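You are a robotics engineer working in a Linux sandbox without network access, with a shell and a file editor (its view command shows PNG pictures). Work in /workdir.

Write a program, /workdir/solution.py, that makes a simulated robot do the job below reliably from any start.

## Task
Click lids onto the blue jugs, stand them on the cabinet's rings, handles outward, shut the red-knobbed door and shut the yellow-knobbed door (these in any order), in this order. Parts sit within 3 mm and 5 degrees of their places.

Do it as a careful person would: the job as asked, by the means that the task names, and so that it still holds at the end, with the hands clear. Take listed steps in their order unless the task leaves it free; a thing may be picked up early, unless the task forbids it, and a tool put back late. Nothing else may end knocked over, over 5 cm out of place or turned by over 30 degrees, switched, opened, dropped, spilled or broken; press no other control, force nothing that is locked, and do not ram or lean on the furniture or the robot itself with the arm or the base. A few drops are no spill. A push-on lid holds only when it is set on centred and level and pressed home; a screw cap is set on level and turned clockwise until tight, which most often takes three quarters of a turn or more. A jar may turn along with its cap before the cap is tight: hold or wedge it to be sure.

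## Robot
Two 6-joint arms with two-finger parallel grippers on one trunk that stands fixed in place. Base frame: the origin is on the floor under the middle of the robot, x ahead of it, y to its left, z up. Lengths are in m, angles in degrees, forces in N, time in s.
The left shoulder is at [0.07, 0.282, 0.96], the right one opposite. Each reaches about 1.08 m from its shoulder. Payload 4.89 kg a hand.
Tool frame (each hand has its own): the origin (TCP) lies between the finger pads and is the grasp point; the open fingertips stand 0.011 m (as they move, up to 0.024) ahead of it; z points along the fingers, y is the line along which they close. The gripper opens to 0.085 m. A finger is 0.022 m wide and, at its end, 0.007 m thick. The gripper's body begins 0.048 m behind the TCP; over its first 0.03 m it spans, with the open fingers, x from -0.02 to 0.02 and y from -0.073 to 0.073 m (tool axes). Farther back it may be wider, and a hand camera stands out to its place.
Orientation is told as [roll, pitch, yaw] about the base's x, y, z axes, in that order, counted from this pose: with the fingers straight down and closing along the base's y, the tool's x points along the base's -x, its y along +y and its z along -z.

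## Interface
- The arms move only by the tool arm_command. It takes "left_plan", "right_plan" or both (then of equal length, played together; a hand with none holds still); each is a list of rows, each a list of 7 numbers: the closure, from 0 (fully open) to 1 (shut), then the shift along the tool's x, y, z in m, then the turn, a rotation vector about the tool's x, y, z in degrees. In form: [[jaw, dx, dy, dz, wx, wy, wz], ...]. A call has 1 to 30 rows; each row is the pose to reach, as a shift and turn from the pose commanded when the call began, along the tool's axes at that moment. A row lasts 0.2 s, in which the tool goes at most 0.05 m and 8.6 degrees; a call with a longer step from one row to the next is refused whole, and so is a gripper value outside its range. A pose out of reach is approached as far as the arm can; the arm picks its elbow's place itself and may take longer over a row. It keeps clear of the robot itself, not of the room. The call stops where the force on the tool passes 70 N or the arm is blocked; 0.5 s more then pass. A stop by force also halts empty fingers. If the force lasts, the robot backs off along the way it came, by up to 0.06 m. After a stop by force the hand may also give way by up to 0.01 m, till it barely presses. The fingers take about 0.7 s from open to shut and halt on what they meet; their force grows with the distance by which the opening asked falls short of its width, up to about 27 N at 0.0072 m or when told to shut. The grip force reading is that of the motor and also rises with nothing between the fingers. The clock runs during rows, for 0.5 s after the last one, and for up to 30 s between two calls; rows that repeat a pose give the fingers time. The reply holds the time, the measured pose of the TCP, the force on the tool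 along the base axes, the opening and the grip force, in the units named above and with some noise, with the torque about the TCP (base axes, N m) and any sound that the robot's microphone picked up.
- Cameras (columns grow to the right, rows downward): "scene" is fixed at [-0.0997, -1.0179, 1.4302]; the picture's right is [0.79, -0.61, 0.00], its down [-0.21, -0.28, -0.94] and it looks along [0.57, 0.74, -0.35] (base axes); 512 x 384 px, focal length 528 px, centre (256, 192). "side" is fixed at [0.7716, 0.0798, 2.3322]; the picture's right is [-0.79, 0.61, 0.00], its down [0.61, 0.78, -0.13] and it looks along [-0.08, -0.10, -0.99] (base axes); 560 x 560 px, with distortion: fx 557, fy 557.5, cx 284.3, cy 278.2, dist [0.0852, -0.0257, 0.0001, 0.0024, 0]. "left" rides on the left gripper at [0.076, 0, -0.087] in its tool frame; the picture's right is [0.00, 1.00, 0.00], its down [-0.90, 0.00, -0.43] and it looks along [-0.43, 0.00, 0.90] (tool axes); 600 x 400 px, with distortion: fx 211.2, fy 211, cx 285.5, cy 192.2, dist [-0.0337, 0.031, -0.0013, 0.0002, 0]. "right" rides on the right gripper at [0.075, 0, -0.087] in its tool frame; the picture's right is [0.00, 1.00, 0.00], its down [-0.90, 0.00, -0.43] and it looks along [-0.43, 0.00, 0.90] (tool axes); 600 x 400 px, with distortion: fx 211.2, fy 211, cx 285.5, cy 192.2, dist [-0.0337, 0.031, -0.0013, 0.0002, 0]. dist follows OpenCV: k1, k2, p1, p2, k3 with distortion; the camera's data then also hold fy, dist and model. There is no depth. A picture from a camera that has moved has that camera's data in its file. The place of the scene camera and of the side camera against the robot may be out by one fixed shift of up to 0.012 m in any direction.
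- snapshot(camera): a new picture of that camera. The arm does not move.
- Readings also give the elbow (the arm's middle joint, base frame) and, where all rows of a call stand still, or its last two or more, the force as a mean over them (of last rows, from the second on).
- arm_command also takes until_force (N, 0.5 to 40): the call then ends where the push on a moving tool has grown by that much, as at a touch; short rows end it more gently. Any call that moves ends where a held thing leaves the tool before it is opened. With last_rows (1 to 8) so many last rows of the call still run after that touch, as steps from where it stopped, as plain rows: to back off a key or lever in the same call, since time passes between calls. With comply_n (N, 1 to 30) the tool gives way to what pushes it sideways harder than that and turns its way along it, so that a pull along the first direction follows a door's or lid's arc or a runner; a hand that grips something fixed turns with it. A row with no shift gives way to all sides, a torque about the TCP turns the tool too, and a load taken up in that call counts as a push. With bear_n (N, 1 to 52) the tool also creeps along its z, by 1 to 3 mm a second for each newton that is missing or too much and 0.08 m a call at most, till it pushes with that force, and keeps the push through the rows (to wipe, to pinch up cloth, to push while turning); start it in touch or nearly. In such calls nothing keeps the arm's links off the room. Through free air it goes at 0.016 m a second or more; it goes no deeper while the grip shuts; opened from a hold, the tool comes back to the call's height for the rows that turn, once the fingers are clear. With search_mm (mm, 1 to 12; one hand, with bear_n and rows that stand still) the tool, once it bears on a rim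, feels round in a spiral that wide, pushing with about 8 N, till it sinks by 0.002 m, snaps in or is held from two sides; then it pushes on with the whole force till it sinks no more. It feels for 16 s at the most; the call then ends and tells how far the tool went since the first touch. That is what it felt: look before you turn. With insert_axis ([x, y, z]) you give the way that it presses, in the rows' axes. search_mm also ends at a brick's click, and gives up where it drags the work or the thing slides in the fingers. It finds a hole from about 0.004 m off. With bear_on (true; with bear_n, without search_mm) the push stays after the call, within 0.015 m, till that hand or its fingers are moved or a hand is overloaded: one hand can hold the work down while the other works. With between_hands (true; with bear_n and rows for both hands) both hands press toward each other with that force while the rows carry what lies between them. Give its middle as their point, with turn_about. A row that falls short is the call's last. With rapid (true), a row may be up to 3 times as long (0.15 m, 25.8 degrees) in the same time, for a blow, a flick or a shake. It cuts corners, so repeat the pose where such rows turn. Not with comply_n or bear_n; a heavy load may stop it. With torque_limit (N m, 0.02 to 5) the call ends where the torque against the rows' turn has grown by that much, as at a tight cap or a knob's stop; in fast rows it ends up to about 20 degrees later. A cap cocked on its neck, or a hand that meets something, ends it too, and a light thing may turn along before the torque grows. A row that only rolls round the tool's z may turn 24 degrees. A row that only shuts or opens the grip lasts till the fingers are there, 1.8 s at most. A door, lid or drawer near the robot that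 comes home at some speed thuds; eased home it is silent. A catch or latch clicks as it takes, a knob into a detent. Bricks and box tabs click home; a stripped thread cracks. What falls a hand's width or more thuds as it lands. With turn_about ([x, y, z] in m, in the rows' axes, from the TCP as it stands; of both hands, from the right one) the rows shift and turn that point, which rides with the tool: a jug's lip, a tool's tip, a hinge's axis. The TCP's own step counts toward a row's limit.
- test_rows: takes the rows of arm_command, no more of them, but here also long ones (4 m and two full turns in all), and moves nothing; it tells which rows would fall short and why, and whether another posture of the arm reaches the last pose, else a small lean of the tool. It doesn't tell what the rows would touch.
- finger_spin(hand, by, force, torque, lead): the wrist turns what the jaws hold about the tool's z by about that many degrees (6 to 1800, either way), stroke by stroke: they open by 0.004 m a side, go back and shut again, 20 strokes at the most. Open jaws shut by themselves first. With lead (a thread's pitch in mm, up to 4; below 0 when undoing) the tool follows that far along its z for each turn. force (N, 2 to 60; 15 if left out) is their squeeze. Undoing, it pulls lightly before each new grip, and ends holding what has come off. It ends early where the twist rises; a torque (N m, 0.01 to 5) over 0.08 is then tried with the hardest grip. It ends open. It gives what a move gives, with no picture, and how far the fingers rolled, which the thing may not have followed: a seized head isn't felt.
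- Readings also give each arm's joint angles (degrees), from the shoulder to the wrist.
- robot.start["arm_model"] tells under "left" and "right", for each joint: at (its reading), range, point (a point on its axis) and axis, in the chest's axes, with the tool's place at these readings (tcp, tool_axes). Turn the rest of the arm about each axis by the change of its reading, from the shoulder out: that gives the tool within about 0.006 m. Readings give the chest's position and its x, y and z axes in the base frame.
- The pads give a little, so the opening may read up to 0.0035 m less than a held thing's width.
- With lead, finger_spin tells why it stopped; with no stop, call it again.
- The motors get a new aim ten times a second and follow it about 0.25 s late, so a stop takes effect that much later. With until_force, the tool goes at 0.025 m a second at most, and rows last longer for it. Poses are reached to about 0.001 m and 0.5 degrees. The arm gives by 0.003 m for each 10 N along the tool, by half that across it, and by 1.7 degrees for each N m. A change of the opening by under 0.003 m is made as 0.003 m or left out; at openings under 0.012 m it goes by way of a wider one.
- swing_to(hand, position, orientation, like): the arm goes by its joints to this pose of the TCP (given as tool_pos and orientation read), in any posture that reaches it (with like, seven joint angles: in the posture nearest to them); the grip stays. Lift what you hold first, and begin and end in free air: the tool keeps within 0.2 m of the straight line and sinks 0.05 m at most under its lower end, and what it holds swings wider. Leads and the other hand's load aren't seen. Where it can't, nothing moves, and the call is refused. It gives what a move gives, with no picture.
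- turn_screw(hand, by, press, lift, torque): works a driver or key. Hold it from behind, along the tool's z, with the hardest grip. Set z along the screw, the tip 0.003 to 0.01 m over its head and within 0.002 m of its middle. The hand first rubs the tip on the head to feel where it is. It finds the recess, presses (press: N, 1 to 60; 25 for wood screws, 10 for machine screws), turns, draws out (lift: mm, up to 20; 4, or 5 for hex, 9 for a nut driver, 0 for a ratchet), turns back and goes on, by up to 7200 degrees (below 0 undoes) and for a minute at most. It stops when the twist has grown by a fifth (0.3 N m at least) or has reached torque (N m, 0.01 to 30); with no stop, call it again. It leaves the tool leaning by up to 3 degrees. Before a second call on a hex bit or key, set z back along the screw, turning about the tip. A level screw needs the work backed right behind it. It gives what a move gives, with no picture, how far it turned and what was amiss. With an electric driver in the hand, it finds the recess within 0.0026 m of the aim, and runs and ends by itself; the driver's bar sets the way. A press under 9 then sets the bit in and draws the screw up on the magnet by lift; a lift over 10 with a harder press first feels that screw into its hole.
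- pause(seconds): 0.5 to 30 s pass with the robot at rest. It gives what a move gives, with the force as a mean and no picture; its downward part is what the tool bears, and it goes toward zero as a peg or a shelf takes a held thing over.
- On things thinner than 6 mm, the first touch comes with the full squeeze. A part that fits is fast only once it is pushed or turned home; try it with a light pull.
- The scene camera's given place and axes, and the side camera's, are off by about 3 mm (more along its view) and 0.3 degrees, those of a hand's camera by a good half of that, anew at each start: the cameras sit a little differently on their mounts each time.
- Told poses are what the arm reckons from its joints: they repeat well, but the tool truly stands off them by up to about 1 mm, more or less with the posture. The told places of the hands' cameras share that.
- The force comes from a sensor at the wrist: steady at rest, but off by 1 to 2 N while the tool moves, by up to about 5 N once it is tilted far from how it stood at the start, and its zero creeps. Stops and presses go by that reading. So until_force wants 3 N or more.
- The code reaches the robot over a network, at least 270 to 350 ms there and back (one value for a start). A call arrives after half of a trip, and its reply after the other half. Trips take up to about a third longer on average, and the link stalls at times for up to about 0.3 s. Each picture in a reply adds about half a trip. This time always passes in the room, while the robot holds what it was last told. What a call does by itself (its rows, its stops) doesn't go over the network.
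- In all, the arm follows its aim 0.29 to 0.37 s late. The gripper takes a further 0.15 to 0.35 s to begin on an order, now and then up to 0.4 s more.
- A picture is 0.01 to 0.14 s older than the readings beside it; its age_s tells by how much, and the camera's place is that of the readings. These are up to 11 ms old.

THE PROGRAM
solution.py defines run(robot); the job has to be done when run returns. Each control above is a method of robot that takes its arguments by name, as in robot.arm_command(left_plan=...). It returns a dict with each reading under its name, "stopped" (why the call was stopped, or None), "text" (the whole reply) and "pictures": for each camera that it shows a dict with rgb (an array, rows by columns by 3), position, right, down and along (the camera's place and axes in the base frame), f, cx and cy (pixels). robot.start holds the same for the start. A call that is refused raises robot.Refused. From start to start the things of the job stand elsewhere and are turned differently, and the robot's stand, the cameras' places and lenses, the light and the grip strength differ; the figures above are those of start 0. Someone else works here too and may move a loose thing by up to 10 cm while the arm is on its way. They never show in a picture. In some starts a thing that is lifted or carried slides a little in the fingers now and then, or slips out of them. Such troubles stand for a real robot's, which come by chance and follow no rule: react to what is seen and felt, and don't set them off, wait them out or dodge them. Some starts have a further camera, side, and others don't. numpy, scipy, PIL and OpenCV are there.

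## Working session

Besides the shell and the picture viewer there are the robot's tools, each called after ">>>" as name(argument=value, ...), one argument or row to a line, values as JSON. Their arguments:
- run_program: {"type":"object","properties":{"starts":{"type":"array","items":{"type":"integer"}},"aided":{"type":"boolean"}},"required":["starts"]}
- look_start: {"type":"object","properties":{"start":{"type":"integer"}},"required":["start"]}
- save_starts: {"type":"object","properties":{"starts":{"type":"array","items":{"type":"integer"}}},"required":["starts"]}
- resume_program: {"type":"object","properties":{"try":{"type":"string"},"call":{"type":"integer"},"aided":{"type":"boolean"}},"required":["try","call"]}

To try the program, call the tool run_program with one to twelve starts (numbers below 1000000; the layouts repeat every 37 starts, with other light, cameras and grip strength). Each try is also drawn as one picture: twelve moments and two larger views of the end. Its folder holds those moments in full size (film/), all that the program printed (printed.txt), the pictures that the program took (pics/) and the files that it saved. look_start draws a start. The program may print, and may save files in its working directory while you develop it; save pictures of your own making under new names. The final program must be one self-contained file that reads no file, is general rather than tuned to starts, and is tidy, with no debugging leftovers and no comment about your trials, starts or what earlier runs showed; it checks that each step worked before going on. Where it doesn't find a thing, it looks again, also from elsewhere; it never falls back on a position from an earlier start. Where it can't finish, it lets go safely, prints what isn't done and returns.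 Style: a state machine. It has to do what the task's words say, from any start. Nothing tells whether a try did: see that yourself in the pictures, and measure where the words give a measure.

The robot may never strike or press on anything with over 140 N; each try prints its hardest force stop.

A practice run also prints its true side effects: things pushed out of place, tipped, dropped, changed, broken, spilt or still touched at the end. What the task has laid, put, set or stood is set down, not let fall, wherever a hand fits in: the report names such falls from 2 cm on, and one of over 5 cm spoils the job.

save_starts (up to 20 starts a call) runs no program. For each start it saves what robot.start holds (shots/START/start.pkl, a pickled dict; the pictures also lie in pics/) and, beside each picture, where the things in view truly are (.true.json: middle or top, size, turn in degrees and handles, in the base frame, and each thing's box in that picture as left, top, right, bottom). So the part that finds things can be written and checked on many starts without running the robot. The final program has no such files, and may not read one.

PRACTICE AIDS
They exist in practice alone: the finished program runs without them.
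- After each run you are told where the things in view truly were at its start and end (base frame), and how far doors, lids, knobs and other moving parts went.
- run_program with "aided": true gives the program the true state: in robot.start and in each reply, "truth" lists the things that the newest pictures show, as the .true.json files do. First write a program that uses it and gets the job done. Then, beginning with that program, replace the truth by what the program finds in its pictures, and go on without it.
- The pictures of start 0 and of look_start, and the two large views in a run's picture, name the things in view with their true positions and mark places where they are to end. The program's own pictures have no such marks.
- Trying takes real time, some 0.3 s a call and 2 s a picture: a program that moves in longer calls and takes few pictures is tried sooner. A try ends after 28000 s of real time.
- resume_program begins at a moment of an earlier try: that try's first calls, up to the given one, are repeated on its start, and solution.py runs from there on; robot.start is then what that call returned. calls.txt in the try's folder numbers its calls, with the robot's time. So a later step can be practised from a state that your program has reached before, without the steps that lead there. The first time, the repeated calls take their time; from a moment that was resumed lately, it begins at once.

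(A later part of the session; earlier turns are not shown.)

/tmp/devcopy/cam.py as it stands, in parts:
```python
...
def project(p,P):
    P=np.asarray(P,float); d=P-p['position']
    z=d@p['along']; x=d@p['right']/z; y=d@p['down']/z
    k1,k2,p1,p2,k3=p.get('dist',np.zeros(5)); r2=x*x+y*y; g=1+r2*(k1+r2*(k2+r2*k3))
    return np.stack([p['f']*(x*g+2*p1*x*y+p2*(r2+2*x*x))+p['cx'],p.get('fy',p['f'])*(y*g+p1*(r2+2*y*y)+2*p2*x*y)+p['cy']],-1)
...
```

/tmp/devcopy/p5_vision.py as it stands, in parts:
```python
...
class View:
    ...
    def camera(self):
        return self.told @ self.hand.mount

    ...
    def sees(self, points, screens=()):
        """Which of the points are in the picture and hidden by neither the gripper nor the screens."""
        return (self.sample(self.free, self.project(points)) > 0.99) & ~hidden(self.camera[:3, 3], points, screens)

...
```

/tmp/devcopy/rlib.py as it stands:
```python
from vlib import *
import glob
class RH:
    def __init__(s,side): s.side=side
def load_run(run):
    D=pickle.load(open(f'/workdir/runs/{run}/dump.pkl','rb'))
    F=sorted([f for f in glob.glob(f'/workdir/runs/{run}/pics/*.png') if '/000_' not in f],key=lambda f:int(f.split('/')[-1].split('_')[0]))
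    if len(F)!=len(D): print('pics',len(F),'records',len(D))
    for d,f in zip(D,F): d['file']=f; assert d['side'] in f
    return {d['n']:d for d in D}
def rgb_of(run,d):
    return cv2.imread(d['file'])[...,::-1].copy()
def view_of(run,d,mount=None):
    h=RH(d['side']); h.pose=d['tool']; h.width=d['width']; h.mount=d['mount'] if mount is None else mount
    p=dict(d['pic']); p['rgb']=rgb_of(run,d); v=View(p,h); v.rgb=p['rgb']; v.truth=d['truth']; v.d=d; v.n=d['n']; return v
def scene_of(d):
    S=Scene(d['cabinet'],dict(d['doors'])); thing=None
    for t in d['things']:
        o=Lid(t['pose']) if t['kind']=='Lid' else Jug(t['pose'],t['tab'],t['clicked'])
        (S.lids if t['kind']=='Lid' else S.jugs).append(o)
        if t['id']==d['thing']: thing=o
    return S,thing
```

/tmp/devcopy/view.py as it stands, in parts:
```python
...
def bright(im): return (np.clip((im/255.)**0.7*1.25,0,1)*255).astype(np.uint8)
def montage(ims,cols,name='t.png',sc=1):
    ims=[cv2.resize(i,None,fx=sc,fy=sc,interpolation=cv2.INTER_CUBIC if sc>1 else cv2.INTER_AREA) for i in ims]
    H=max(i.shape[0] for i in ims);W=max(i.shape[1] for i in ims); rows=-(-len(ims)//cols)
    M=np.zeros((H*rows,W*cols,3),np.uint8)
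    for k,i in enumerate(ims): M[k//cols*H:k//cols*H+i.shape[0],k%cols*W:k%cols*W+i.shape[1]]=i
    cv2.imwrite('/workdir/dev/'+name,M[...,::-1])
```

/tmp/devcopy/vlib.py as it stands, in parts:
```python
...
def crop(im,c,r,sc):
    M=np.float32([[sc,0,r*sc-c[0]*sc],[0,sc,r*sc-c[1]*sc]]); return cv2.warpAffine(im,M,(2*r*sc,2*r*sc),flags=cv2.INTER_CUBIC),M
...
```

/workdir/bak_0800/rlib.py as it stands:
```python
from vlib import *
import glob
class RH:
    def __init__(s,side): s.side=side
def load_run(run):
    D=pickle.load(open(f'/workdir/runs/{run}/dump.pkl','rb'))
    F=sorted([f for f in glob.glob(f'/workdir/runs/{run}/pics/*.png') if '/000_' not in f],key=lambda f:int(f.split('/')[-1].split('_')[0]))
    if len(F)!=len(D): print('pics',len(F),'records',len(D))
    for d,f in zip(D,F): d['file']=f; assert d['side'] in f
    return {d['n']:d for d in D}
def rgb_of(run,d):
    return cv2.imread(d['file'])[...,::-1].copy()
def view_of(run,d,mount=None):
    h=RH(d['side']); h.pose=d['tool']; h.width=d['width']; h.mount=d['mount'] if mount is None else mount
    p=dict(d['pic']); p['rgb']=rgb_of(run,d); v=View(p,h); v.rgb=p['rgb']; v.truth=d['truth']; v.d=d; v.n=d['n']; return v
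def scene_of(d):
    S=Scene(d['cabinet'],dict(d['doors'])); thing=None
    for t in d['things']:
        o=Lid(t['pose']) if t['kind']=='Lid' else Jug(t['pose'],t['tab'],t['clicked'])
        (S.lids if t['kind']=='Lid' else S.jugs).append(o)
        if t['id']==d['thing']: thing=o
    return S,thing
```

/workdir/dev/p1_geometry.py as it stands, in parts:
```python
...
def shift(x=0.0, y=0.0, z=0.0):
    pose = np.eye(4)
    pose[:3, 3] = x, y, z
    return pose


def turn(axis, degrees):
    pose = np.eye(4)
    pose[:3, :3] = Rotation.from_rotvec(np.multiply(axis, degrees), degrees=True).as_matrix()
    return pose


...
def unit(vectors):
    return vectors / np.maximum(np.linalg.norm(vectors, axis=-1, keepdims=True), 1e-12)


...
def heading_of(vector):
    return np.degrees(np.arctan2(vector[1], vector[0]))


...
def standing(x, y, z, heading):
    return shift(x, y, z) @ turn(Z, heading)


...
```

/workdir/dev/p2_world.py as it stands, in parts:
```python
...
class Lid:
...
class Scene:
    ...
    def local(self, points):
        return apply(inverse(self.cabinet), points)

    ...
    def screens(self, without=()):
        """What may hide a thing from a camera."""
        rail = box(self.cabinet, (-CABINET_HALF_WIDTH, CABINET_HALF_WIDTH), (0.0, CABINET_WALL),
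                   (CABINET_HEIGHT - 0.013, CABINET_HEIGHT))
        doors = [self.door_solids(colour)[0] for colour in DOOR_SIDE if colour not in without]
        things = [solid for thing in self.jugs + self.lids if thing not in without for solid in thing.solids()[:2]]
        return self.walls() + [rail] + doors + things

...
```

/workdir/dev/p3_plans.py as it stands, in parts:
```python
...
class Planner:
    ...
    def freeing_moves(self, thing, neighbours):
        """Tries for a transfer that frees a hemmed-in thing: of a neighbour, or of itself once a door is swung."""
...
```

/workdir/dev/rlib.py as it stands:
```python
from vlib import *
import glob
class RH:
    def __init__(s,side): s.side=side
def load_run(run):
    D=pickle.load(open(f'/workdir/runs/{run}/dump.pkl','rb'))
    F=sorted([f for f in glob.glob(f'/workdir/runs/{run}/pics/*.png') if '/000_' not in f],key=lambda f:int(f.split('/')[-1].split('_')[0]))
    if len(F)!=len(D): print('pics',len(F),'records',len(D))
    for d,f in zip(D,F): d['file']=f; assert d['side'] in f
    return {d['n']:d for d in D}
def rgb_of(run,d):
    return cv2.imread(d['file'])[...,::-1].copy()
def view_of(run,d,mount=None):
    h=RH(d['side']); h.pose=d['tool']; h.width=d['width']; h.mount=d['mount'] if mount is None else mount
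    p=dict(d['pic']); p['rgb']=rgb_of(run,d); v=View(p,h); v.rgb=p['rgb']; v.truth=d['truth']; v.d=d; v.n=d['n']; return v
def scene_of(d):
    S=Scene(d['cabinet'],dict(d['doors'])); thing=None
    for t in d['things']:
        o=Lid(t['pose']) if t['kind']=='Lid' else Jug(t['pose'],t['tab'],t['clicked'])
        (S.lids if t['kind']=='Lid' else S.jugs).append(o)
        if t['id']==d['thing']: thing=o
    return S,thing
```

>>> run_program(
  starts=[38,39,41,42,43,44,46,47,49,51],
  aided=true,
)

```text
start 38: the program ran to its end; ended at 514 s after 218 calls; force stops 0; side effects: none; picture: runs/027_start38/film.png
truly, at the start (base frame, m): small blue jug middle [0.616, 0.329, 0.796], turned -151.0 degrees; small blue jug middle [0.487, 0.227, 0.796], turned 12.0 degrees; small blue jug middle [1.085, -0.301, 0.796], turned 131.0 degrees; blue lid middle [0.61, -0.013, 0.745], turned -75.0 degrees; blue lid middle [0.698, -0.101, 0.745], turned -35.0 degrees; blue lid middle [0.786, -0.189, 0.745], turned 5.0 degrees; red-knobbed door middle [0.562, 0.08, 0.851], turned to 112.0 degrees (shut 0.0, open 120.0); yellow-knobbed door middle [0.879, -0.237, 0.851], turned to 112.0 degrees (shut 0.0, open 120.0)
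truly, at the end (base frame, m): small blue jug middle [0.616, 0.329, 0.796], turned -151.0 degrees; small blue jug middle [0.487, 0.227, 0.796], turned 12.0 degrees; small blue jug middle [1.085, -0.301, 0.796], turned 131.0 degrees; blue lid middle [0.644, 0.01, 0.745], turned -80.0 degrees; blue lid middle [0.544, 0.034, 0.766], turned 142.0 degrees; blue lid middle [0.786, -0.189, 0.745], turned 5.0 degrees; red-knobbed door middle [0.561, 0.08, 0.851], turned to 112.4 degrees (shut 0.0, open 120.0); yellow-knobbed door middle [0.879, -0.237, 0.851], turned to 112.0 degrees (shut 0.0, open 120.0); jug cabinet middle [0.835, 0.037, 0.849], turned -45.0 degrees; pine board middle [0.774, -0.025, 0.722], turned -45.0 degrees
truly, parts that move: red-knobbed door turns from 0 (shut) to 120 (open) degrees: 112 at the start, 112 to 112.4 on the way, 112.4 at the end; yellow-knobbed door turns from 0 (shut) to 120 (open) degrees: 112 at the start, 112 to 112 on the way, 112 at the end; teal gift box front wall turns from 90 (shut) to 0 (open) degrees: 0 at the start, 0 to 0 on the way, 0 at the end; teal gift box right front ear turns from 90 (shut) to 0 (open) degrees: 0 at the start, 0 to 0 on the way, 0 at the end; teal gift box left front ear turns from 90 (shut) to 0 (open) degrees: 0 at the start, 0 to 0 on the way, 0 at the end; teal gift box right outer wall turns from 90 (shut) to 0 (open) degrees: 0 at the start, 0 to 0 on the way, 0 at the end; teal gift box left outer wall turns from 90 (shut) to 0 (open) degrees: 0 at the start, 0 to 0 on the way, 0 at the end; teal gift box back wall turns from 90 (shut) to 0 (open) degrees: 0 at the start, 0 to 0 on the way, 0 at the end
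DROP at [-28.  -94.1 156. ] -> [(array([ -19.1, -102.7,   22. ]), 0)] n 3
DROP at [-48.8 -95.3  87.9] -> [(array([-33.9, -97.8,  22. ]), 0)] n 3
DROP at [-118.9  -69.5  278.4] -> [(array([-118.8,  -75.2,   22. ]), 0)] n 3
DROP at [-173.7  -56.8  293.2] -> [(array([-111.7,  -80.9,   49. ]), 1)] n 3
DROP at [-214.1  -30.1  301.2] -> [(array([-203.6, -130.4,   43. ]), 78)] n 3

start 39: the program ran to its end; ended at 302 s after 123 calls; force stops 0; side effects: none; picture: runs/027_start39/film.png
truly, at the start (base frame, m): small blue jug middle [0.592, 0.366, 0.796], turned 121.0 degrees; small blue jug middle [0.413, 0.25, 0.796], turned 150.0 degrees; small blue jug middle [0.977, -0.262, 0.796], turned -25.0 degrees; blue lid middle [0.542, 0.062, 0.745], turned 128.0 degrees; blue lid middle [0.663, 0.005, 0.745], turned -35.0 degrees; blue lid middle [0.751, -0.083, 0.745], turned 5.0 degrees; red-knobbed door middle [0.526, 0.186, 0.851], turned to 112.0 degrees (shut 0.0, open 120.0); yellow-knobbed door middle [0.843, -0.131, 0.851], turned to 112.0 degrees (shut 0.0, open 120.0); jug cabinet middle [0.8, 0.142, 0.849], turned -45.0 degrees; plastic cup middle [0.799, 0.488, 0.76], turned -55.0 degrees
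truly, at the end (base frame, m): small blue jug middle [0.592, 0.366, 0.796], turned 121.0 degrees; small blue jug middle [0.413, 0.25, 0.796], turned 151.0 degrees; small blue jug middle [0.977, -0.262, 0.796], turned -25.0 degrees; blue lid middle [0.817, -0.074, 0.764], turned 110.0 degrees; blue lid middle [0.658, 0.057, 0.766], turned 98.0 degrees; blue lid middle [0.75, -0.084, 0.745], turned 4.0 degrees; red-knobbed door middle [0.526, 0.186, 0.851], turned to 112.0 degrees (shut 0.0, open 120.0); yellow-knobbed door middle [0.843, -0.131, 0.851], turned to 112.0 degrees (shut 0.0, open 120.0); jug cabinet middle [0.8, 0.142, 0.849], turned -45.0 degrees; pine board middle [0.739, 0.081, 0.722], turned -45.0 degrees
truly, parts that move: red-knobbed door turns from 0 (shut) to 120 (open) degrees: 112 at the start, 112 to 112 on the way, 112 at the end; yellow-knobbed door turns from 0 (shut) to 120 (open) degrees: 112 at the start, 112 to 112 on the way, 112 at the end; left glass door turns from 0 (shut) to 95 (open) degrees: 0 at the start, 0 to 0 on the way, 0 at the end; teal gift box front wall turns from 90 (shut) to 0 (open) degrees: 0 at the start, 0 to 0 on the way, 0 at the end; teal gift box right front ear turns from 90 (shut) to 0 (open) degrees: 0 at the start, 0 to 0 on the way, 0 at the end; teal gift box left front ear turns from 90 (shut) to 0 (open) degrees: 0 at the start, 0 to 0 on the way, 0 at the end; teal gift box right outer wall turns from 90 (shut) to 0 (open) degrees: 0 at the start, 0 to 0 on the way, 0 at the end; teal gift box left outer wall turns from 90 (shut) to 0 (open) degrees: 0 at the start, 0 to 0 on the way, 0 at the end
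DROP at [ 41.3 -44.3 421. ] -> [(array([ 68.8, -68.2,  42.4]), 77)] n 3
DROP at [167.5 -64.8 307. ] -> [(array([164.9, -62.4,  40.4]), 14), (array([-40.1, -82.5,  42.4]), 77)] n 3

start 41: the program ran to its end; ended at 589 s after 235 calls; force stops 0; side effects: blue jug lid on the floor; picture: runs/027_start41/film.png
truly, at the start (base frame, m): small blue jug middle [0.645, 0.304, 0.796], turned 167.0 degrees; small blue jug middle [0.421, 0.276, 0.796], turned -158.0 degrees; small blue jug middle [0.976, -0.251, 0.796], turned 49.0 degrees; blue lid middle [0.61, 0.058, 0.745], turned -75.0 degrees; blue lid middle [0.698, -0.03, 0.745], turned -35.0 degrees; blue lid middle [0.786, -0.119, 0.745], turned 5.0 degrees; red-knobbed door middle [0.562, 0.15, 0.851], turned to 112.0 degrees (shut 0.0, open 120.0); yellow-knobbed door middle [0.879, -0.167, 0.851], turned to 112.0 degrees (shut 0.0, open 120.0); jug cabinet middle [0.835, 0.107, 0.849], turned -45.0 degrees; plastic cup middle [0.834, 0.453, 0.76], turned -55.0 degrees; bottle cap middle [1.054, 0.29, 0.918], turned -45.0 degrees
truly, at the end (base frame, m): small blue jug middle [0.645, 0.304, 0.796], turned 167.0 degrees; small blue jug middle [0.421, 0.276, 0.796], turned -158.0 degrees; small blue jug middle [0.976, -0.251, 0.796], turned 49.0 degrees; blue lid middle [0.746, -0.051, 0.745], turned -57.0 degrees; blue lid middle [0.681, 0.133, 0.753], turned 55.0 degrees; blue lid middle [0.482, -0.145, 0.023], turned 145.0 degrees; red-knobbed door middle [0.561, 0.152, 0.851], turned to 113.0 degrees (shut 0.0, open 120.0); yellow-knobbed door middle [0.879, -0.167, 0.851], turned to 112.0 degrees (shut 0.0, open 120.0)
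truly, parts that move: red-knobbed door turns from 0 (shut) to 120 (open) degrees: 112 at the start, 112 to 113 on the way, 113 at the end; yellow-knobbed door turns from 0 (shut) to 120 (open) degrees: 112 at the start, 112 to 112 on the way, 112 at the end; left glass door turns from 0 (shut) to 95 (open) degrees: 0 at the start, 0 to 0 on the way, 0 at the end; teal gift box left front ear turns from 90 (shut) to 0 (open) degrees: 0 at the start, 0 to 0 on the way, 0 at the end; teal gift box left outer wall turns from 90 (shut) to 0 (open) degrees: 0 at the start, 0 to 0 on the way, 0 at the end; teal gift box left wall top turns from 90 (shut) to 0 (open) degrees: 0 at the start, 0 to 0 on the way, 0 at the end; teal gift box left inner wall turns from 90 (shut) to 0 (open) degrees: 0 at the start, 0 to 0 on the way, 0 at the end; teal gift box front wall turns from 90 (shut) to 0 (open) degrees: 0 at the start, 0 to 0 on the way, 0 at the end
DROP at [-125.4  -80.7  217.2] -> [(array([-123.8,  -86.2,   23.7]), 0)] n 3
DROP at [-152.8  -29.7  294.2] -> [(array([-147.1,  -47.3,   42.7]), 114)] n 3
DROP at [-169.1  -59.6  282.2] -> [(array([-135.1,  -35.3,   41.7]), 116), (array([ -70.8, -350. , -698.3]), 180)] n 3
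DROP at [-70.9 -89.6  94.5] -> [(array([-79.9, -90.5,  23.7]), 0), (array([-126.6,  -12.7,   31.7]), 12)] n 3
DROP at [ 56.2 -99.6 217.1] -> [(array([ 49.5, -96.8,  23.7]), 0)] n 3

start 42: the program ran to its end; ended at 517 s after 212 calls; force stops 0; side effects: none; picture: runs/027_start42/film.png
truly, at the start (base frame, m): small blue jug middle [0.568, 0.232, 0.796], turned 53.0 degrees; small blue jug middle [0.383, 0.243, 0.796], turned 131.0 degrees; small blue jug middle [0.945, -0.312, 0.796], turned 112.0 degrees; blue lid middle [0.6, 0.049, 0.745], turned 128.0 degrees; blue lid middle [0.663, -0.066, 0.745], turned -35.0 degrees; blue lid middle [0.751, -0.154, 0.745], turned 5.0 degrees; red-knobbed door middle [0.526, 0.115, 0.851], turned to 112.0 degrees (shut 0.0, open 120.0); yellow-knobbed door middle [0.843, -0.202, 0.851], turned to 112.0 degrees (shut 0.0, open 120.0)
truly, at the end (base frame, m): small blue jug middle [0.568, 0.232, 0.796], turned 53.0 degrees; small blue jug middle [0.383, 0.243, 0.796], turned 131.0 degrees; small blue jug middle [0.945, -0.312, 0.796], turned 113.0 degrees; blue lid middle [0.599, 0.05, 0.745], turned 128.0 degrees; blue lid middle [0.599, 0.048, 0.771], turned -33.0 degrees; blue lid middle [0.76, -0.132, 0.745], turned 21.0 degrees; red-knobbed door middle [0.526, 0.115, 0.851], turned to 112.0 degrees (shut 0.0, open 120.0); yellow-knobbed door middle [0.843, -0.202, 0.851], turned to 112.0 degrees (shut 0.0, open 120.0); left glass door middle [1.272, -0.693, 1.255], turned to 0.0 degrees (shut 0.0, open 95.0)
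truly, parts that move: red-knobbed door turns from 0 (shut) to 120 (open) degrees: 112 at the start, 112 to 112 on the way, 112 at the end; yellow-knobbed door turns from 0 (shut) to 120 (open) degrees: 112 at the start, 112 to 112 on the way, 112 at the end; left glass door turns from 0 (shut) to 95 (open) degrees: 0 at the start, 0 to 0 on the way, 0 at the end; teal gift box left outer wall turns from 90 (shut) to 0 (open) degrees: 0 at the start, 0 to 0 on the way, 0 at the end; teal gift box left wall top turns from 90 (shut) to 0 (open) degrees: 0 at the start, 0 to 0 on the way, 0 at the end; teal gift box left inner wall turns from 90 (shut) to 0 (open) degrees: 0 at the start, 0 to 0 on the way, 0 at the end
DROP at [-130.4  -84.3  247.6] -> [(array([-123.7,  -84.2,   49.6]), 1)] n 3
DROP at [ 110.2 -107.8  307.1] -> [(array([ 109.6, -108.6,   22.6]), 0)] n 3
DROP at None -> [(array([  95.4, -104.4,   22.6]), 0)] n 3
DROP at [-125.5  -84.   244.4] -> [(array([-125.2,  -80. ,   48.6]), 0)] n 3
DROP at [117.9 -94.8 390.3] -> [(array([115.9, -93.8,  22.6]), 0)] n 3

start 43: the program ran to its end; ended at 530 s after 223 calls; force stops 0; side effects: none; picture: runs/027_start43/film.png
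truly, at the start (base frame, m): small blue jug middle [0.51, 0.302, 0.796], turned 177.0 degrees; small blue jug middle [0.398, 0.102, 0.796], turned -65.0 degrees; small blue jug middle [0.972, -0.386, 0.796], turned -160.0 degrees; blue lid middle [0.539, -0.083, 0.745], turned -75.0 degrees; blue lid middle [0.627, -0.172, 0.745], turned -35.0 degrees; blue lid middle [0.716, -0.26, 0.745], turned 5.0 degrees; red-knobbed door middle [0.491, 0.009, 0.851], turned to 112.0 degrees (shut 0.0, open 120.0); yellow-knobbed door middle [0.808, -0.308, 0.851], turned to 112.0 degrees (shut 0.0, open 120.0); jug cabinet middle [0.765, -0.034, 0.849], turned -45.0 degrees; pine board middle [0.704, -0.095, 0.722], turned -45.0 degrees; plastic cup middle [0.764, 0.311, 0.76], turned -55.0 degrees
truly, at the end (base frame, m): small blue jug middle [0.51, 0.302, 0.796], turned 177.0 degrees; small blue jug middle [0.397, 0.102, 0.796], turned -65.0 degrees; small blue jug middle [0.972, -0.387, 0.796], turned -160.0 degrees; blue lid middle [0.51, 0.127, 0.745], turned 88.0 degrees; blue lid middle [0.928, -0.279, 0.745], turned 146.0 degrees; blue lid middle [0.716, -0.26, 0.745], turned 5.0 degrees; red-knobbed door middle [0.491, 0.009, 0.851], turned to 112.0 degrees (shut 0.0, open 120.0); yellow-knobbed door middle [0.808, -0.308, 0.851], turned to 112.0 degrees (shut 0.0, open 120.0); jug cabinet middle [0.765, -0.034, 0.849], turned -45.0 degrees; pine board middle [0.704, -0.095, 0.722], turned -45.0 degrees; kitchen scale tare button middle [1.17, -0.018, 0.729], slid to -0.0 (shut 0.0, open 0.002); bottle cap middle [0.983, 0.148, 0.918], turned -45.0 degrees
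truly, parts that move: red-knobbed door turns from 0 (shut) to 120 (open) degrees: 112 at the start, 112 to 112 on the way, 112 at the end; yellow-knobbed door turns from 0 (shut) to 120 (open) degrees: 112 at the start, 112 to 112 on the way, 112 at the end; left glass door turns from 0 (shut) to 95 (open) degrees: 0 at the start, 0 to 0 on the way, 0 at the end; teal gift box left front ear turns from 90 (shut) to 0 (open) degrees: 0 at the start, 0 to 0 on the way, 0 at the end; teal gift box left outer wall turns from 90 (shut) to 0 (open) degrees: 0 at the start, 0 to 0 on the way, 0 at the end; teal gift box left wall top turns from 90 (shut) to 0 (open) degrees: 0 at the start, 0 to 0 on the way, 0 at the end; teal gift box left inner wall turns from 90 (shut) to 0 (open) degrees: 0 at the start, 0 to 0 on the way, 0 at the end; teal gift box front wall turns from 90 (shut) to 0 (open) degrees: 0 at the start, 0 to 0 on the way, 0 at the end
DROP at [-118.7  -77.5  238. ] -> [(array([-122.2, -107.5,   23.9]), 0)] n 3
DROP at [-115.   -60.9  280. ] -> [(array([-78.9, -41.8,  23.9]), 0)] n 3
DROP at [-205.6  -43.9  300. ] -> [(array([-293.8,   12.2,   23.9]), 0)] n 3
DROP at [178.9  42.3 360.3] -> [(array([166.5,  19.3, 278.9]), 0)] n 3
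DROP at [341.1  -3.8 244.2] -> [(array([288.8,  19.8,  23.9]), 153)] n 3

start 44: the program ran to its end; ended at 532 s after 221 calls; force stops 0; side effects: blue jug lid on the floor; picture: runs/027_start44/film.png
truly, at the start (base frame, m): small blue jug middle [0.56, 0.394, 0.796], turned 103.0 degrees; small blue jug middle [0.404, 0.214, 0.796], turned -115.0 degrees; small blue jug middle [0.914, -0.338, 0.796], turned 22.0 degrees; blue lid middle [0.574, 0.023, 0.745], turned -75.0 degrees; blue lid middle [0.663, -0.066, 0.745], turned -35.0 degrees; blue lid middle [0.729, -0.173, 0.745], turned 121.0 degrees; red-knobbed door middle [0.526, 0.115, 0.851], turned to 112.0 degrees (shut 0.0, open 120.0); yellow-knobbed door middle [0.843, -0.202, 0.851], turned to 112.0 degrees (shut 0.0, open 120.0); jug cabinet middle [0.8, 0.072, 0.849], turned -45.0 degrees
truly, at the end (base frame, m): small blue jug middle [0.56, 0.394, 0.796], turned 103.0 degrees; small blue jug middle [0.404, 0.214, 0.796], turned -115.0 degrees; small blue jug middle [0.914, -0.338, 0.796], turned 22.0 degrees; blue lid middle [0.63, 0.028, 0.745], turned -66.0 degrees; blue lid middle [0.552, 0.211, 0.745], turned 76.0 degrees; blue lid middle [-1.076, -0.974, 0.044], turned 39.0 degrees; red-knobbed door middle [0.526, 0.115, 0.851], turned to 112.0 degrees (shut 0.0, open 120.0); yellow-knobbed door middle [0.849, -0.204, 0.851], turned to 115.5 degrees (shut 0.0, open 120.0); left glass door middle [1.272, -0.693, 1.255], turned to 0.0 degrees (shut 0.0, open 95.0)
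truly, parts that move: red-knobbed door turns from 0 (shut) to 120 (open) degrees: 112 at the start, 112 to 112 on the way, 112 at the end; yellow-knobbed door turns from 0 (shut) to 120 (open) degrees: 112 at the start, 112 to 115.5 on the way, 115.5 at the end; left glass door turns from 0 (shut) to 95 (open) degrees: 0 at the start, 0 to 0 on the way, 0 at the end; teal gift box front wall turns from 90 (shut) to 0 (open) degrees: 0 at the start, 0 to 0 on the way, 0 at the end; teal gift box right front ear turns from 90 (shut) to 0 (open) degrees: 0 at the start, 0 to 0 on the way, 0 at the end; teal gift box left front ear turns from 90 (shut) to 0 (open) degrees: 0 at the start, 0 to 0 on the way, 0 at the end; teal gift box right outer wall turns from 90 (shut) to 0 (open) degrees: 0 at the start, 0 to 0 on the way, 0 at the end; teal gift box right wall top turns from 90 (shut) to 0 (open) degrees: 0 at the start, 0 to 0 on the way, 0 at the end
DROP at [-249.7   -2.   281.5] -> [(array([-274. ,    0.8,   24. ]), 180)] n 3
DROP at [-109.2   -6.7  353.4] -> [(array([ -590.5, -1987.8,  -677. ]), 77)] n 3
DROP at [  -6.9 -113.4  152.4] -> [(array([ -23.9, -117. ,   24. ]), 0)] n 3
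DROP at [-71.9 -52.3 296.4] -> [(array([-49.2, -59. ,  24. ]), 0)] n 3
DROP at [-99.4 -69.8 263.4] -> [(array([-89.5, -73.8,  24. ]), 0)] n 3

start 46: the program ran to its end; ended at 534 s after 229 calls; force stops 0; side effects: blue jug lid on the floor; picture: runs/027_start46/film.png
truly, at the start (base frame, m): small blue jug middle [0.608, 0.318, 0.796], turned 38.0 degrees; small blue jug middle [0.407, 0.169, 0.796], turned 137.0 degrees; small blue jug middle [0.924, -0.359, 0.796], turned 9.0 degrees; blue lid middle [0.574, 0.023, 0.745], turned -75.0 degrees; blue lid middle [0.633, -0.095, 0.745], turned -134.0 degrees; blue lid middle [0.711, -0.175, 0.745], turned 137.0 degrees; red-knobbed door middle [0.526, 0.115, 0.851], turned to 112.0 degrees (shut 0.0, open 120.0); yellow-knobbed door middle [0.843, -0.202, 0.851], turned to 112.0 degrees (shut 0.0, open 120.0); jug cabinet middle [0.8, 0.072, 0.849], turned -45.0 degrees
truly, at the end (base frame, m): small blue jug middle [0.608, 0.318, 0.796], turned 38.0 degrees; small blue jug middle [0.407, 0.169, 0.796], turned 137.0 degrees; small blue jug middle [0.924, -0.359, 0.796], turned 9.0 degrees; blue lid middle [0.634, 0.068, 0.745], turned -76.0 degrees; blue lid middle [0.165, -0.264, 0.023], turned 176.0 degrees; blue lid middle [0.648, 0.048, 0.771], turned 117.0 degrees; red-knobbed door middle [0.526, 0.115, 0.851], turned to 112.0 degrees (shut 0.0, open 120.0); yellow-knobbed door middle [0.843, -0.202, 0.851], turned to 112.0 degrees (shut 0.0, open 120.0); left glass door middle [1.272, -0.693, 1.255], turned to 0.0 degrees (shut 0.0, open 95.0)
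truly, parts that move: red-knobbed door turns from 0 (shut) to 120 (open) degrees: 112 at the start, 112 to 112 on the way, 112 at the end; yellow-knobbed door turns from 0 (shut) to 120 (open) degrees: 112 at the start, 112 to 112 on the way, 112 at the end; left glass door turns from 0 (shut) to 95 (open) degrees: 0 at the start, 0 to 0 on the way, 0 at the end; teal gift box left front ear turns from 90 (shut) to 0 (open) degrees: 0 at the start, 0 to 0 on the way, 0 at the end; teal gift box left outer wall turns from 90 (shut) to 0 (open) degrees: 0 at the start, 0 to 0 on the way, 0 at the end; teal gift box left wall top turns from 90 (shut) to 0 (open) degrees: 0 at the start, 0 to 0 on the way, 0 at the end; teal gift box left inner wall turns from 90 (shut) to 0 (open) degrees: 0 at the start, 0 to 0 on the way, 0 at the end; teal gift box front wall turns from 90 (shut) to 0 (open) degrees: 0 at the start, 0 to 0 on the way, 0 at the end
DROP at [-105.5 -107.8   88. ] -> [(array([-113.5, -110.1,   22.9]), 0)] n 3
DROP at [-130.1  -57.6  297.4] -> [(array([-113.5,  -46.4,   22.9]), 0)] n 3
DROP at [ -96.1 -100.3  191.3] -> [(array([ -80.3, -123.5,   34.9]), 20)] n 3
DROP at [-86.2 -66.  256.1] -> [(array([ -78.9, -132. ,   22.9]), 0), (array([-92.3, -50.7,  49.9]), 5)] n 3
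DROP at [-123.1  -78.1  259.8] -> [(array([-212.2, -608.5, -699.1]), 153)] n 3

start 47: the program ran to its end; ended at 446 s after 187 calls; force stops 0; side effects: none; picture: runs/027_start47/film.png
truly, at the start (base frame, m): small blue jug middle [0.598, 0.35, 0.796], turned 91.0 degrees; small blue jug middle [0.503, 0.206, 0.796], turned -56.0 degrees; small blue jug middle [0.946, -0.16, 0.796], turned -33.0 degrees; blue lid middle [0.586, 0.047, 0.745], turned -59.0 degrees; blue lid middle [0.663, -0.066, 0.745], turned -35.0 degrees; blue lid middle [0.751, -0.154, 0.745], turned 5.0 degrees; red-knobbed door middle [0.526, 0.115, 0.851], turned to 112.0 degrees (shut 0.0, open 120.0); yellow-knobbed door middle [0.843, -0.202, 0.851], turned to 112.0 degrees (shut 0.0, open 120.0); jug cabinet middle [0.8, 0.072, 0.849], turned -45.0 degrees; plastic cup middle [0.799, 0.417, 0.76], turned -55.0 degrees
truly, at the end (base frame, m): small blue jug middle [0.598, 0.35, 0.796], turned 91.0 degrees; small blue jug middle [0.504, 0.207, 0.796], turned -59.0 degrees; small blue jug middle [0.946, -0.16, 0.796], turned -33.0 degrees; blue lid middle [0.519, 0.216, 0.885], turned -115.0 degrees; blue lid middle [0.684, 0.162, 1.0], turned -27.0 degrees; blue lid middle [0.751, -0.154, 0.745], turned 5.0 degrees; red-knobbed door middle [0.526, 0.115, 0.851], turned to 112.0 degrees (shut 0.0, open 120.0); yellow-knobbed door middle [0.843, -0.202, 0.851], turned to 112.0 degrees (shut 0.0, open 120.0); left glass door middle [1.272, -0.693, 1.255], turned to 0.0 degrees (shut 0.0, open 95.0)
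truly, parts that move: red-knobbed door turns from 0 (shut) to 120 (open) degrees: 112 at the start, 112 to 112 on the way, 112 at the end; yellow-knobbed door turns from 0 (shut) to 120 (open) degrees: 112 at the start, 112 to 112 on the way, 112 at the end; left glass door turns from 0 (shut) to 95 (open) degrees: 0 at the start, 0 to 0 on the way, 0 at the end; teal gift box front wall turns from 90 (shut) to 0 (open) degrees: 0 at the start, 0 to 0 on the way, 0 at the end; teal gift box right front ear turns from 90 (shut) to 0 (open) degrees: 0 at the start, 0 to 0 on the way, 0 at the end; teal gift box left front ear turns from 90 (shut) to 0 (open) degrees: 0 at the start, 0 to 0 on the way, 0 at the end; teal gift box right outer wall turns from 90 (shut) to 0 (open) degrees: 0 at the start, 0 to 0 on the way, 0 at the end; teal gift box left outer wall turns from 90 (shut) to 0 (open) degrees: 0 at the start, 0 to 0 on the way, 0 at the end
DROP at [207.4  -6.2 287.4] -> [(array([190. , -15.9, 279. ]), 0)] n 3
DROP at None -> [(array([-81.5, -85.2,  24. ]), 0)] n 3
DROP at [-285.   -13.4  229.2] -> [(array([-300.7,  -18.8,  164. ]), 49)] n 3
DROP at [-162.4   63.3  281.3] -> [(array([-145.9,   59.7,  279. ]), 1)] n 3

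start 49: the program ran to its end; ended at 566 s after 234 calls; force stops 0; side effects: none; picture: runs/027_start49/film.png
truly, at the start (base frame, m): small blue jug middle [0.475, 0.304, 0.796], turned -150.0 degrees; small blue jug middle [0.396, 0.147, 0.796], turned 72.0 degrees; small blue jug middle [0.874, -0.375, 0.796], turned -51.0 degrees; blue lid middle [0.552, 0.004, 0.745], turned 13.0 degrees; blue lid middle [0.627, -0.101, 0.745], turned -35.0 degrees; blue lid middle [0.716, -0.189, 0.745], turned 5.0 degrees; red-knobbed door middle [0.491, 0.08, 0.851], turned to 112.0 degrees (shut 0.0, open 120.0); yellow-knobbed door middle [0.808, -0.237, 0.851], turned to 112.0 degrees (shut 0.0, open 120.0); jug cabinet middle [0.765, 0.037, 0.849], turned -45.0 degrees
truly, at the end (base frame, m): small blue jug middle [0.475, 0.305, 0.796], turned -150.0 degrees; small blue jug middle [0.395, 0.146, 0.796], turned 70.0 degrees; small blue jug middle [0.874, -0.375, 0.796], turned -51.0 degrees; blue lid middle [0.465, 0.206, 0.766], turned 53.0 degrees; blue lid middle [0.624, -0.1, 0.745], turned -34.0 degrees; blue lid middle [0.664, -0.093, 0.765], turned -32.0 degrees; red-knobbed door middle [0.491, 0.08, 0.851], turned to 112.0 degrees (shut 0.0, open 120.0); yellow-knobbed door middle [0.808, -0.237, 0.851], turned to 112.3 degrees (shut 0.0, open 120.0); jug cabinet middle [0.765, 0.037, 0.849], turned -45.0 degrees; pine board middle [0.704, -0.025, 0.722], turned -45.0 degrees; bottle cap middle [0.983, 0.219, 0.918], turned -45.0 degrees
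truly, parts that move: red-knobbed door turns from 0 (shut) to 120 (open) degrees: 112 at the start, 112 to 112 on the way, 112 at the end; yellow-knobbed door turns from 0 (shut) to 120 (open) degrees: 112 at the start, 112 to 112.3 on the way, 112.3 at the end; left glass door turns from 0 (shut) to 95 (open) degrees: 0 at the start, 0 to 0 on the way, 0 at the end; teal gift box right front ear turns from 90 (shut) to 0 (open) degrees: 0 at the start, 0 to 0 on the way, 0 at the end; teal gift box right outer wall turns from 90 (shut) to 0 (open) degrees: 0 at the start, 0 to 0 on the way, 0 at the end; teal gift box right wall top turns from 90 (shut) to 0 (open) degrees: 0 at the start, 0 to 0 on the way, 0 at the end; teal gift box right inner wall turns from 90 (shut) to 0 (open) degrees: 0 at the start, 0 to 0 on the way, 0 at the end; teal gift box front wall turns from 90 (shut) to 0 (open) degrees: 0 at the start, 0 to 0 on the way, 0 at the end
DROP at [ 80.5 -72.8 342.8] -> [(array([ 78.5, -76. ,  22.9]), 0)] n 3
DROP at [202.2 -77.3 323.5] -> [(array([ 100.3, -116.4,   22.9]), 0)] n 3
DROP at [113.5 -81.  238.2] -> [(array([115.2, -83.1,  22.9]), 0)] n 3
DROP at [-321.8  -69.6  231.4] -> [(array([-331.6,  -13.1,   43.9]), 79)] n 3
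DROP at [ 17.9 -95.4 135.4] -> [(array([ 20.5, -84.4,  42.9]), 38)] n 3

start 51: the program ran to its end; ended at 490 s after 212 calls; force stops 0; side effects: blue jug lid on the floor; picture: runs/027_start51/film.png
truly, at the start (base frame, m): small blue jug middle [0.601, 0.29, 0.796], turned 25.0 degrees; small blue jug middle [0.442, 0.16, 0.796], turned -165.0 degrees; small blue jug middle [1.035, -0.354, 0.796], turned 36.0 degrees; blue lid middle [0.61, -0.013, 0.745], turned -75.0 degrees; blue lid middle [0.698, -0.101, 0.745], turned -35.0 degrees; blue lid middle [0.755, -0.222, 0.745], turned 79.0 degrees; red-knobbed door middle [0.562, 0.08, 0.851], turned to 112.0 degrees (shut 0.0, open 120.0); yellow-knobbed door middle [0.879, -0.237, 0.851], turned to 112.0 degrees (shut 0.0, open 120.0); jug cabinet middle [0.835, 0.037, 0.849], turned -45.0 degrees; plastic cup middle [0.834, 0.382, 0.76], turned -55.0 degrees
truly, at the end (base frame, m): small blue jug middle [0.601, 0.29, 0.796], turned 25.0 degrees; small blue jug middle [0.442, 0.16, 0.796], turned -165.0 degrees; small blue jug middle [1.035, -0.354, 0.796], turned 36.0 degrees; blue lid middle [0.633, 0.028, 0.745], turned -72.0 degrees; blue lid middle [0.291, -0.803, 0.023], turned 50.0 degrees; blue lid middle [0.982, -0.249, 0.745], turned 109.0 degrees; red-knobbed door middle [0.562, 0.08, 0.851], turned to 112.1 degrees (shut 0.0, open 120.0); yellow-knobbed door middle [0.879, -0.237, 0.851], turned to 112.0 degrees (shut 0.0, open 120.0)
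truly, parts that move: red-knobbed door turns from 0 (shut) to 120 (open) degrees: 112 at the start, 112 to 112.1 on the way, 112.1 at the end; yellow-knobbed door turns from 0 (shut) to 120 (open) degrees: 112 at the start, 112 to 112 on the way, 112 at the end; teal gift box left front ear turns from 90 (shut) to 0 (open) degrees: 0 at the start, 0 to 0 on the way, 0 at the end; teal gift box left outer wall turns from 90 (shut) to 0 (open) degrees: 0 at the start, 0 to 0 on the way, 0 at the end; teal gift box left wall top turns from 90 (shut) to 0 (open) degrees: 0 at the start, 0 to 0 on the way, 0 at the end; teal gift box left inner wall turns from 90 (shut) to 0 (open) degrees: 0 at the start, 0 to 0 on the way, 0 at the end; teal gift box front wall turns from 90 (shut) to 0 (open) degrees: 0 at the start, 0 to 0 on the way, 0 at the end; teal gift box right front ear turns from 90 (shut) to 0 (open) degrees: 0 at the start, 0 to 0 on the way, 0 at the end
DROP at [-119.5  -77.8  237.3] -> [(array([-123.8,  -79.9,   22.1]), 0)] n 3
DROP at [ 14.3 -77.4 217.8] -> [(array([ 14.1, -80.6,  22.1]), 0)] n 3
DROP at [314.3 -24.3 287.9] -> [(array([306.1, -20.4,  22.1]), 0)] n 3
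DROP at [  55.5 -103.2  218.5] -> [(array([  54.4, -102.5,   22.1]), 0)] n 3
DROP at [-203.   -31.7  313.3] -> [(array([-136.5,  -71.4,   22.1]), 0), (array([ 209.4, -900.8, -699.9]), 180)] n 3
```

```bash
cd /workdir/dev
cat > dlib.py <<'EOF'
from rlib import *
def truth_lid(t):
    c = np.array(t['centre'])
    if t['tilt'] < 1: return Lid(standing(*c[:2], c[2] - 0.023, t['yaw'] + 90))
    up = unit(np.array(t['handles'][0]) - c); h=heading_of(up); P=turn(Z,h)@turn(Y,t['tilt'])
    return Lid(shift(*c)@P@shift(z=-0.023))
def episodes(run):
    """after each drop: (views, truth lids, scene)"""
    D=load_run(run); groups=[]; last=None
    for n,d in D.items():
        st=d['state'] in ('survey','close')
        if st and not last: groups.append([])
        if st: groups[-1].append(d)
        last=st
    for g in groups[1:]:
        T=[]
        for d in g:
            for t in d['truth']:
                if t['name']=='blue lid' and t['centre'][2]>0.6 and all(np.linalg.norm(np.subtract(t['centre'],u['centre']))>0.01 for u in T): T.append(t)
        yield g,T
RUNS=sorted(r.split('/')[-1] for r in glob.glob('/workdir/runs/027*'))
EOF
cat > q32.py <<'EOF'
from dlib import *
ims=[]; seen=[]
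for run in RUNS:
    for k,(g,T) in enumerate(episodes(run)):
        for t in T:
            c=np.array(t['centre'])
            if (t['tilt']>3 or 0.76<c[2]<0.8) and all(np.linalg.norm(c-s)>0.004 for s in seen):
                seen.append(c); V=[view_of(run,d) for d in g]; S,_=scene_of(g[-1]); S.lids=[]
                V=sorted([v for v in V if v.sees(c[None],S.screens()).all()],key=lambda v:np.linalg.norm(c-v.camera[:3,3]))
                print(run,k,t['tilt'],t['yaw'],S.local(c)*1000,[(v.n,round(float(np.linalg.norm(c-v.camera[:3,3])),2)) for v in V])
                for v in V[:2]:
                    r=int(211*0.085/np.linalg.norm(c-v.camera[:3,3])); im,M=crop(bright(v.rgb),v.project(c[None])[0],r,6); im=cv2.resize(im,(220,220),interpolation=cv2.INTER_AREA); cv2.putText(im,f"{run[-2:]}.{k} t{t['tilt']}",(5,18),0,0.6,(255,255,0),1); ims.append(im)
montage(ims,8)
EOF
python q32.py
```

```text
027_start38 3 1 -29.0 [-111.73  -80.86   48.99] [(162, 0.41), (160, 0.45), (169, 0.49), (164, 0.54), (171, 0.55)]
027_start38 4 78 142.0 [-203.61 -130.44   42.99] [(218, 0.3), (215, 0.3), (198, 0.36), (196, 0.46), (205, 0.52)]
027_start39 0 77 -43.0 [ 68.76 -68.17  42.44] [(79, 0.3), (77, 0.3), (68, 0.46), (70, 0.47), (59, 0.49), (72, 0.57), (63, 0.68)]
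027_start39 1 14 110.0 [164.92 -62.38  40.44] [(118, 0.3), (116, 0.3), (121, 0.39), (123, 0.4), (107, 0.48), (98, 0.53)]
027_start39 1 77 98.0 [-40.12 -82.46  42.44] [(123, 0.3), (121, 0.3), (116, 0.33), (100, 0.45), (98, 0.46), (107, 0.47), (109, 0.53), (111, 0.65)]
027_start41 1 114 -65.0 [-147.11  -47.32   42.65] [(114, 0.3), (112, 0.3), (93, 0.48), (102, 0.53)]
027_start41 2 116 -120.0 [-135.09  -35.3    41.65] [(157, 0.3), (155, 0.3), (135, 0.49), (145, 0.53), (149, 0.74)]
027_start41 3 12 55.0 [-126.6   -12.67   31.65] [(198, 0.3), (200, 0.3), (177, 0.51), (187, 0.55), (191, 0.75)]
027_start42 0 1 -32.0 [-123.75  -84.21   49.61] [(59, 0.46), (68, 0.49), (71, 0.58)]
027_start42 3 0 -33.0 [-125.15  -79.96   48.61] [(162, 0.46), (171, 0.5), (173, 0.58)]
027_start43 4 153 146.0 [288.84  19.85  23.88] [(223, 0.3), (221, 0.3), (215, 0.45), (219, 0.46), (217, 0.52)]
027_start44 0 180 76.0 [-273.97    0.77   24.04] [(79, 0.3), (81, 0.3), (63, 0.44), (65, 0.5), (67, 0.57)]
027_start46 2 20 -135.0 [ -80.32 -123.52   34.85] [(150, 0.3), (152, 0.3), (132, 0.43), (130, 0.44), (139, 0.47), (141, 0.56), (134, 0.57)]
027_start46 3 5 121.0 [-92.28 -50.68  49.85] [(191, 0.31), (193, 0.31), (173, 0.44), (171, 0.47), (181, 0.5), (183, 0.56)]
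027_start46 4 5 117.0 [-90.86 -46.44  48.85] [(215, 0.44), (213, 0.48), (222, 0.5), (224, 0.56)]
027_start47 2 49 -115.0 [-300.74  -18.77  163.97] [(150, 0.3), (152, 0.3), (134, 0.31), (136, 0.39), (138, 0.44)]
027_start49 3 79 53.0 [-331.56  -13.15   43.86] [(192, 0.3), (190, 0.3), (172, 0.45), (174, 0.47)]
027_start49 4 38 -32.0 [ 20.47 -84.41  42.86] [(231, 0.3), (234, 0.3), (221, 0.46), (211, 0.47), (223, 0.49), (213, 0.57), (226, 0.61), (215, 0.65)]
```

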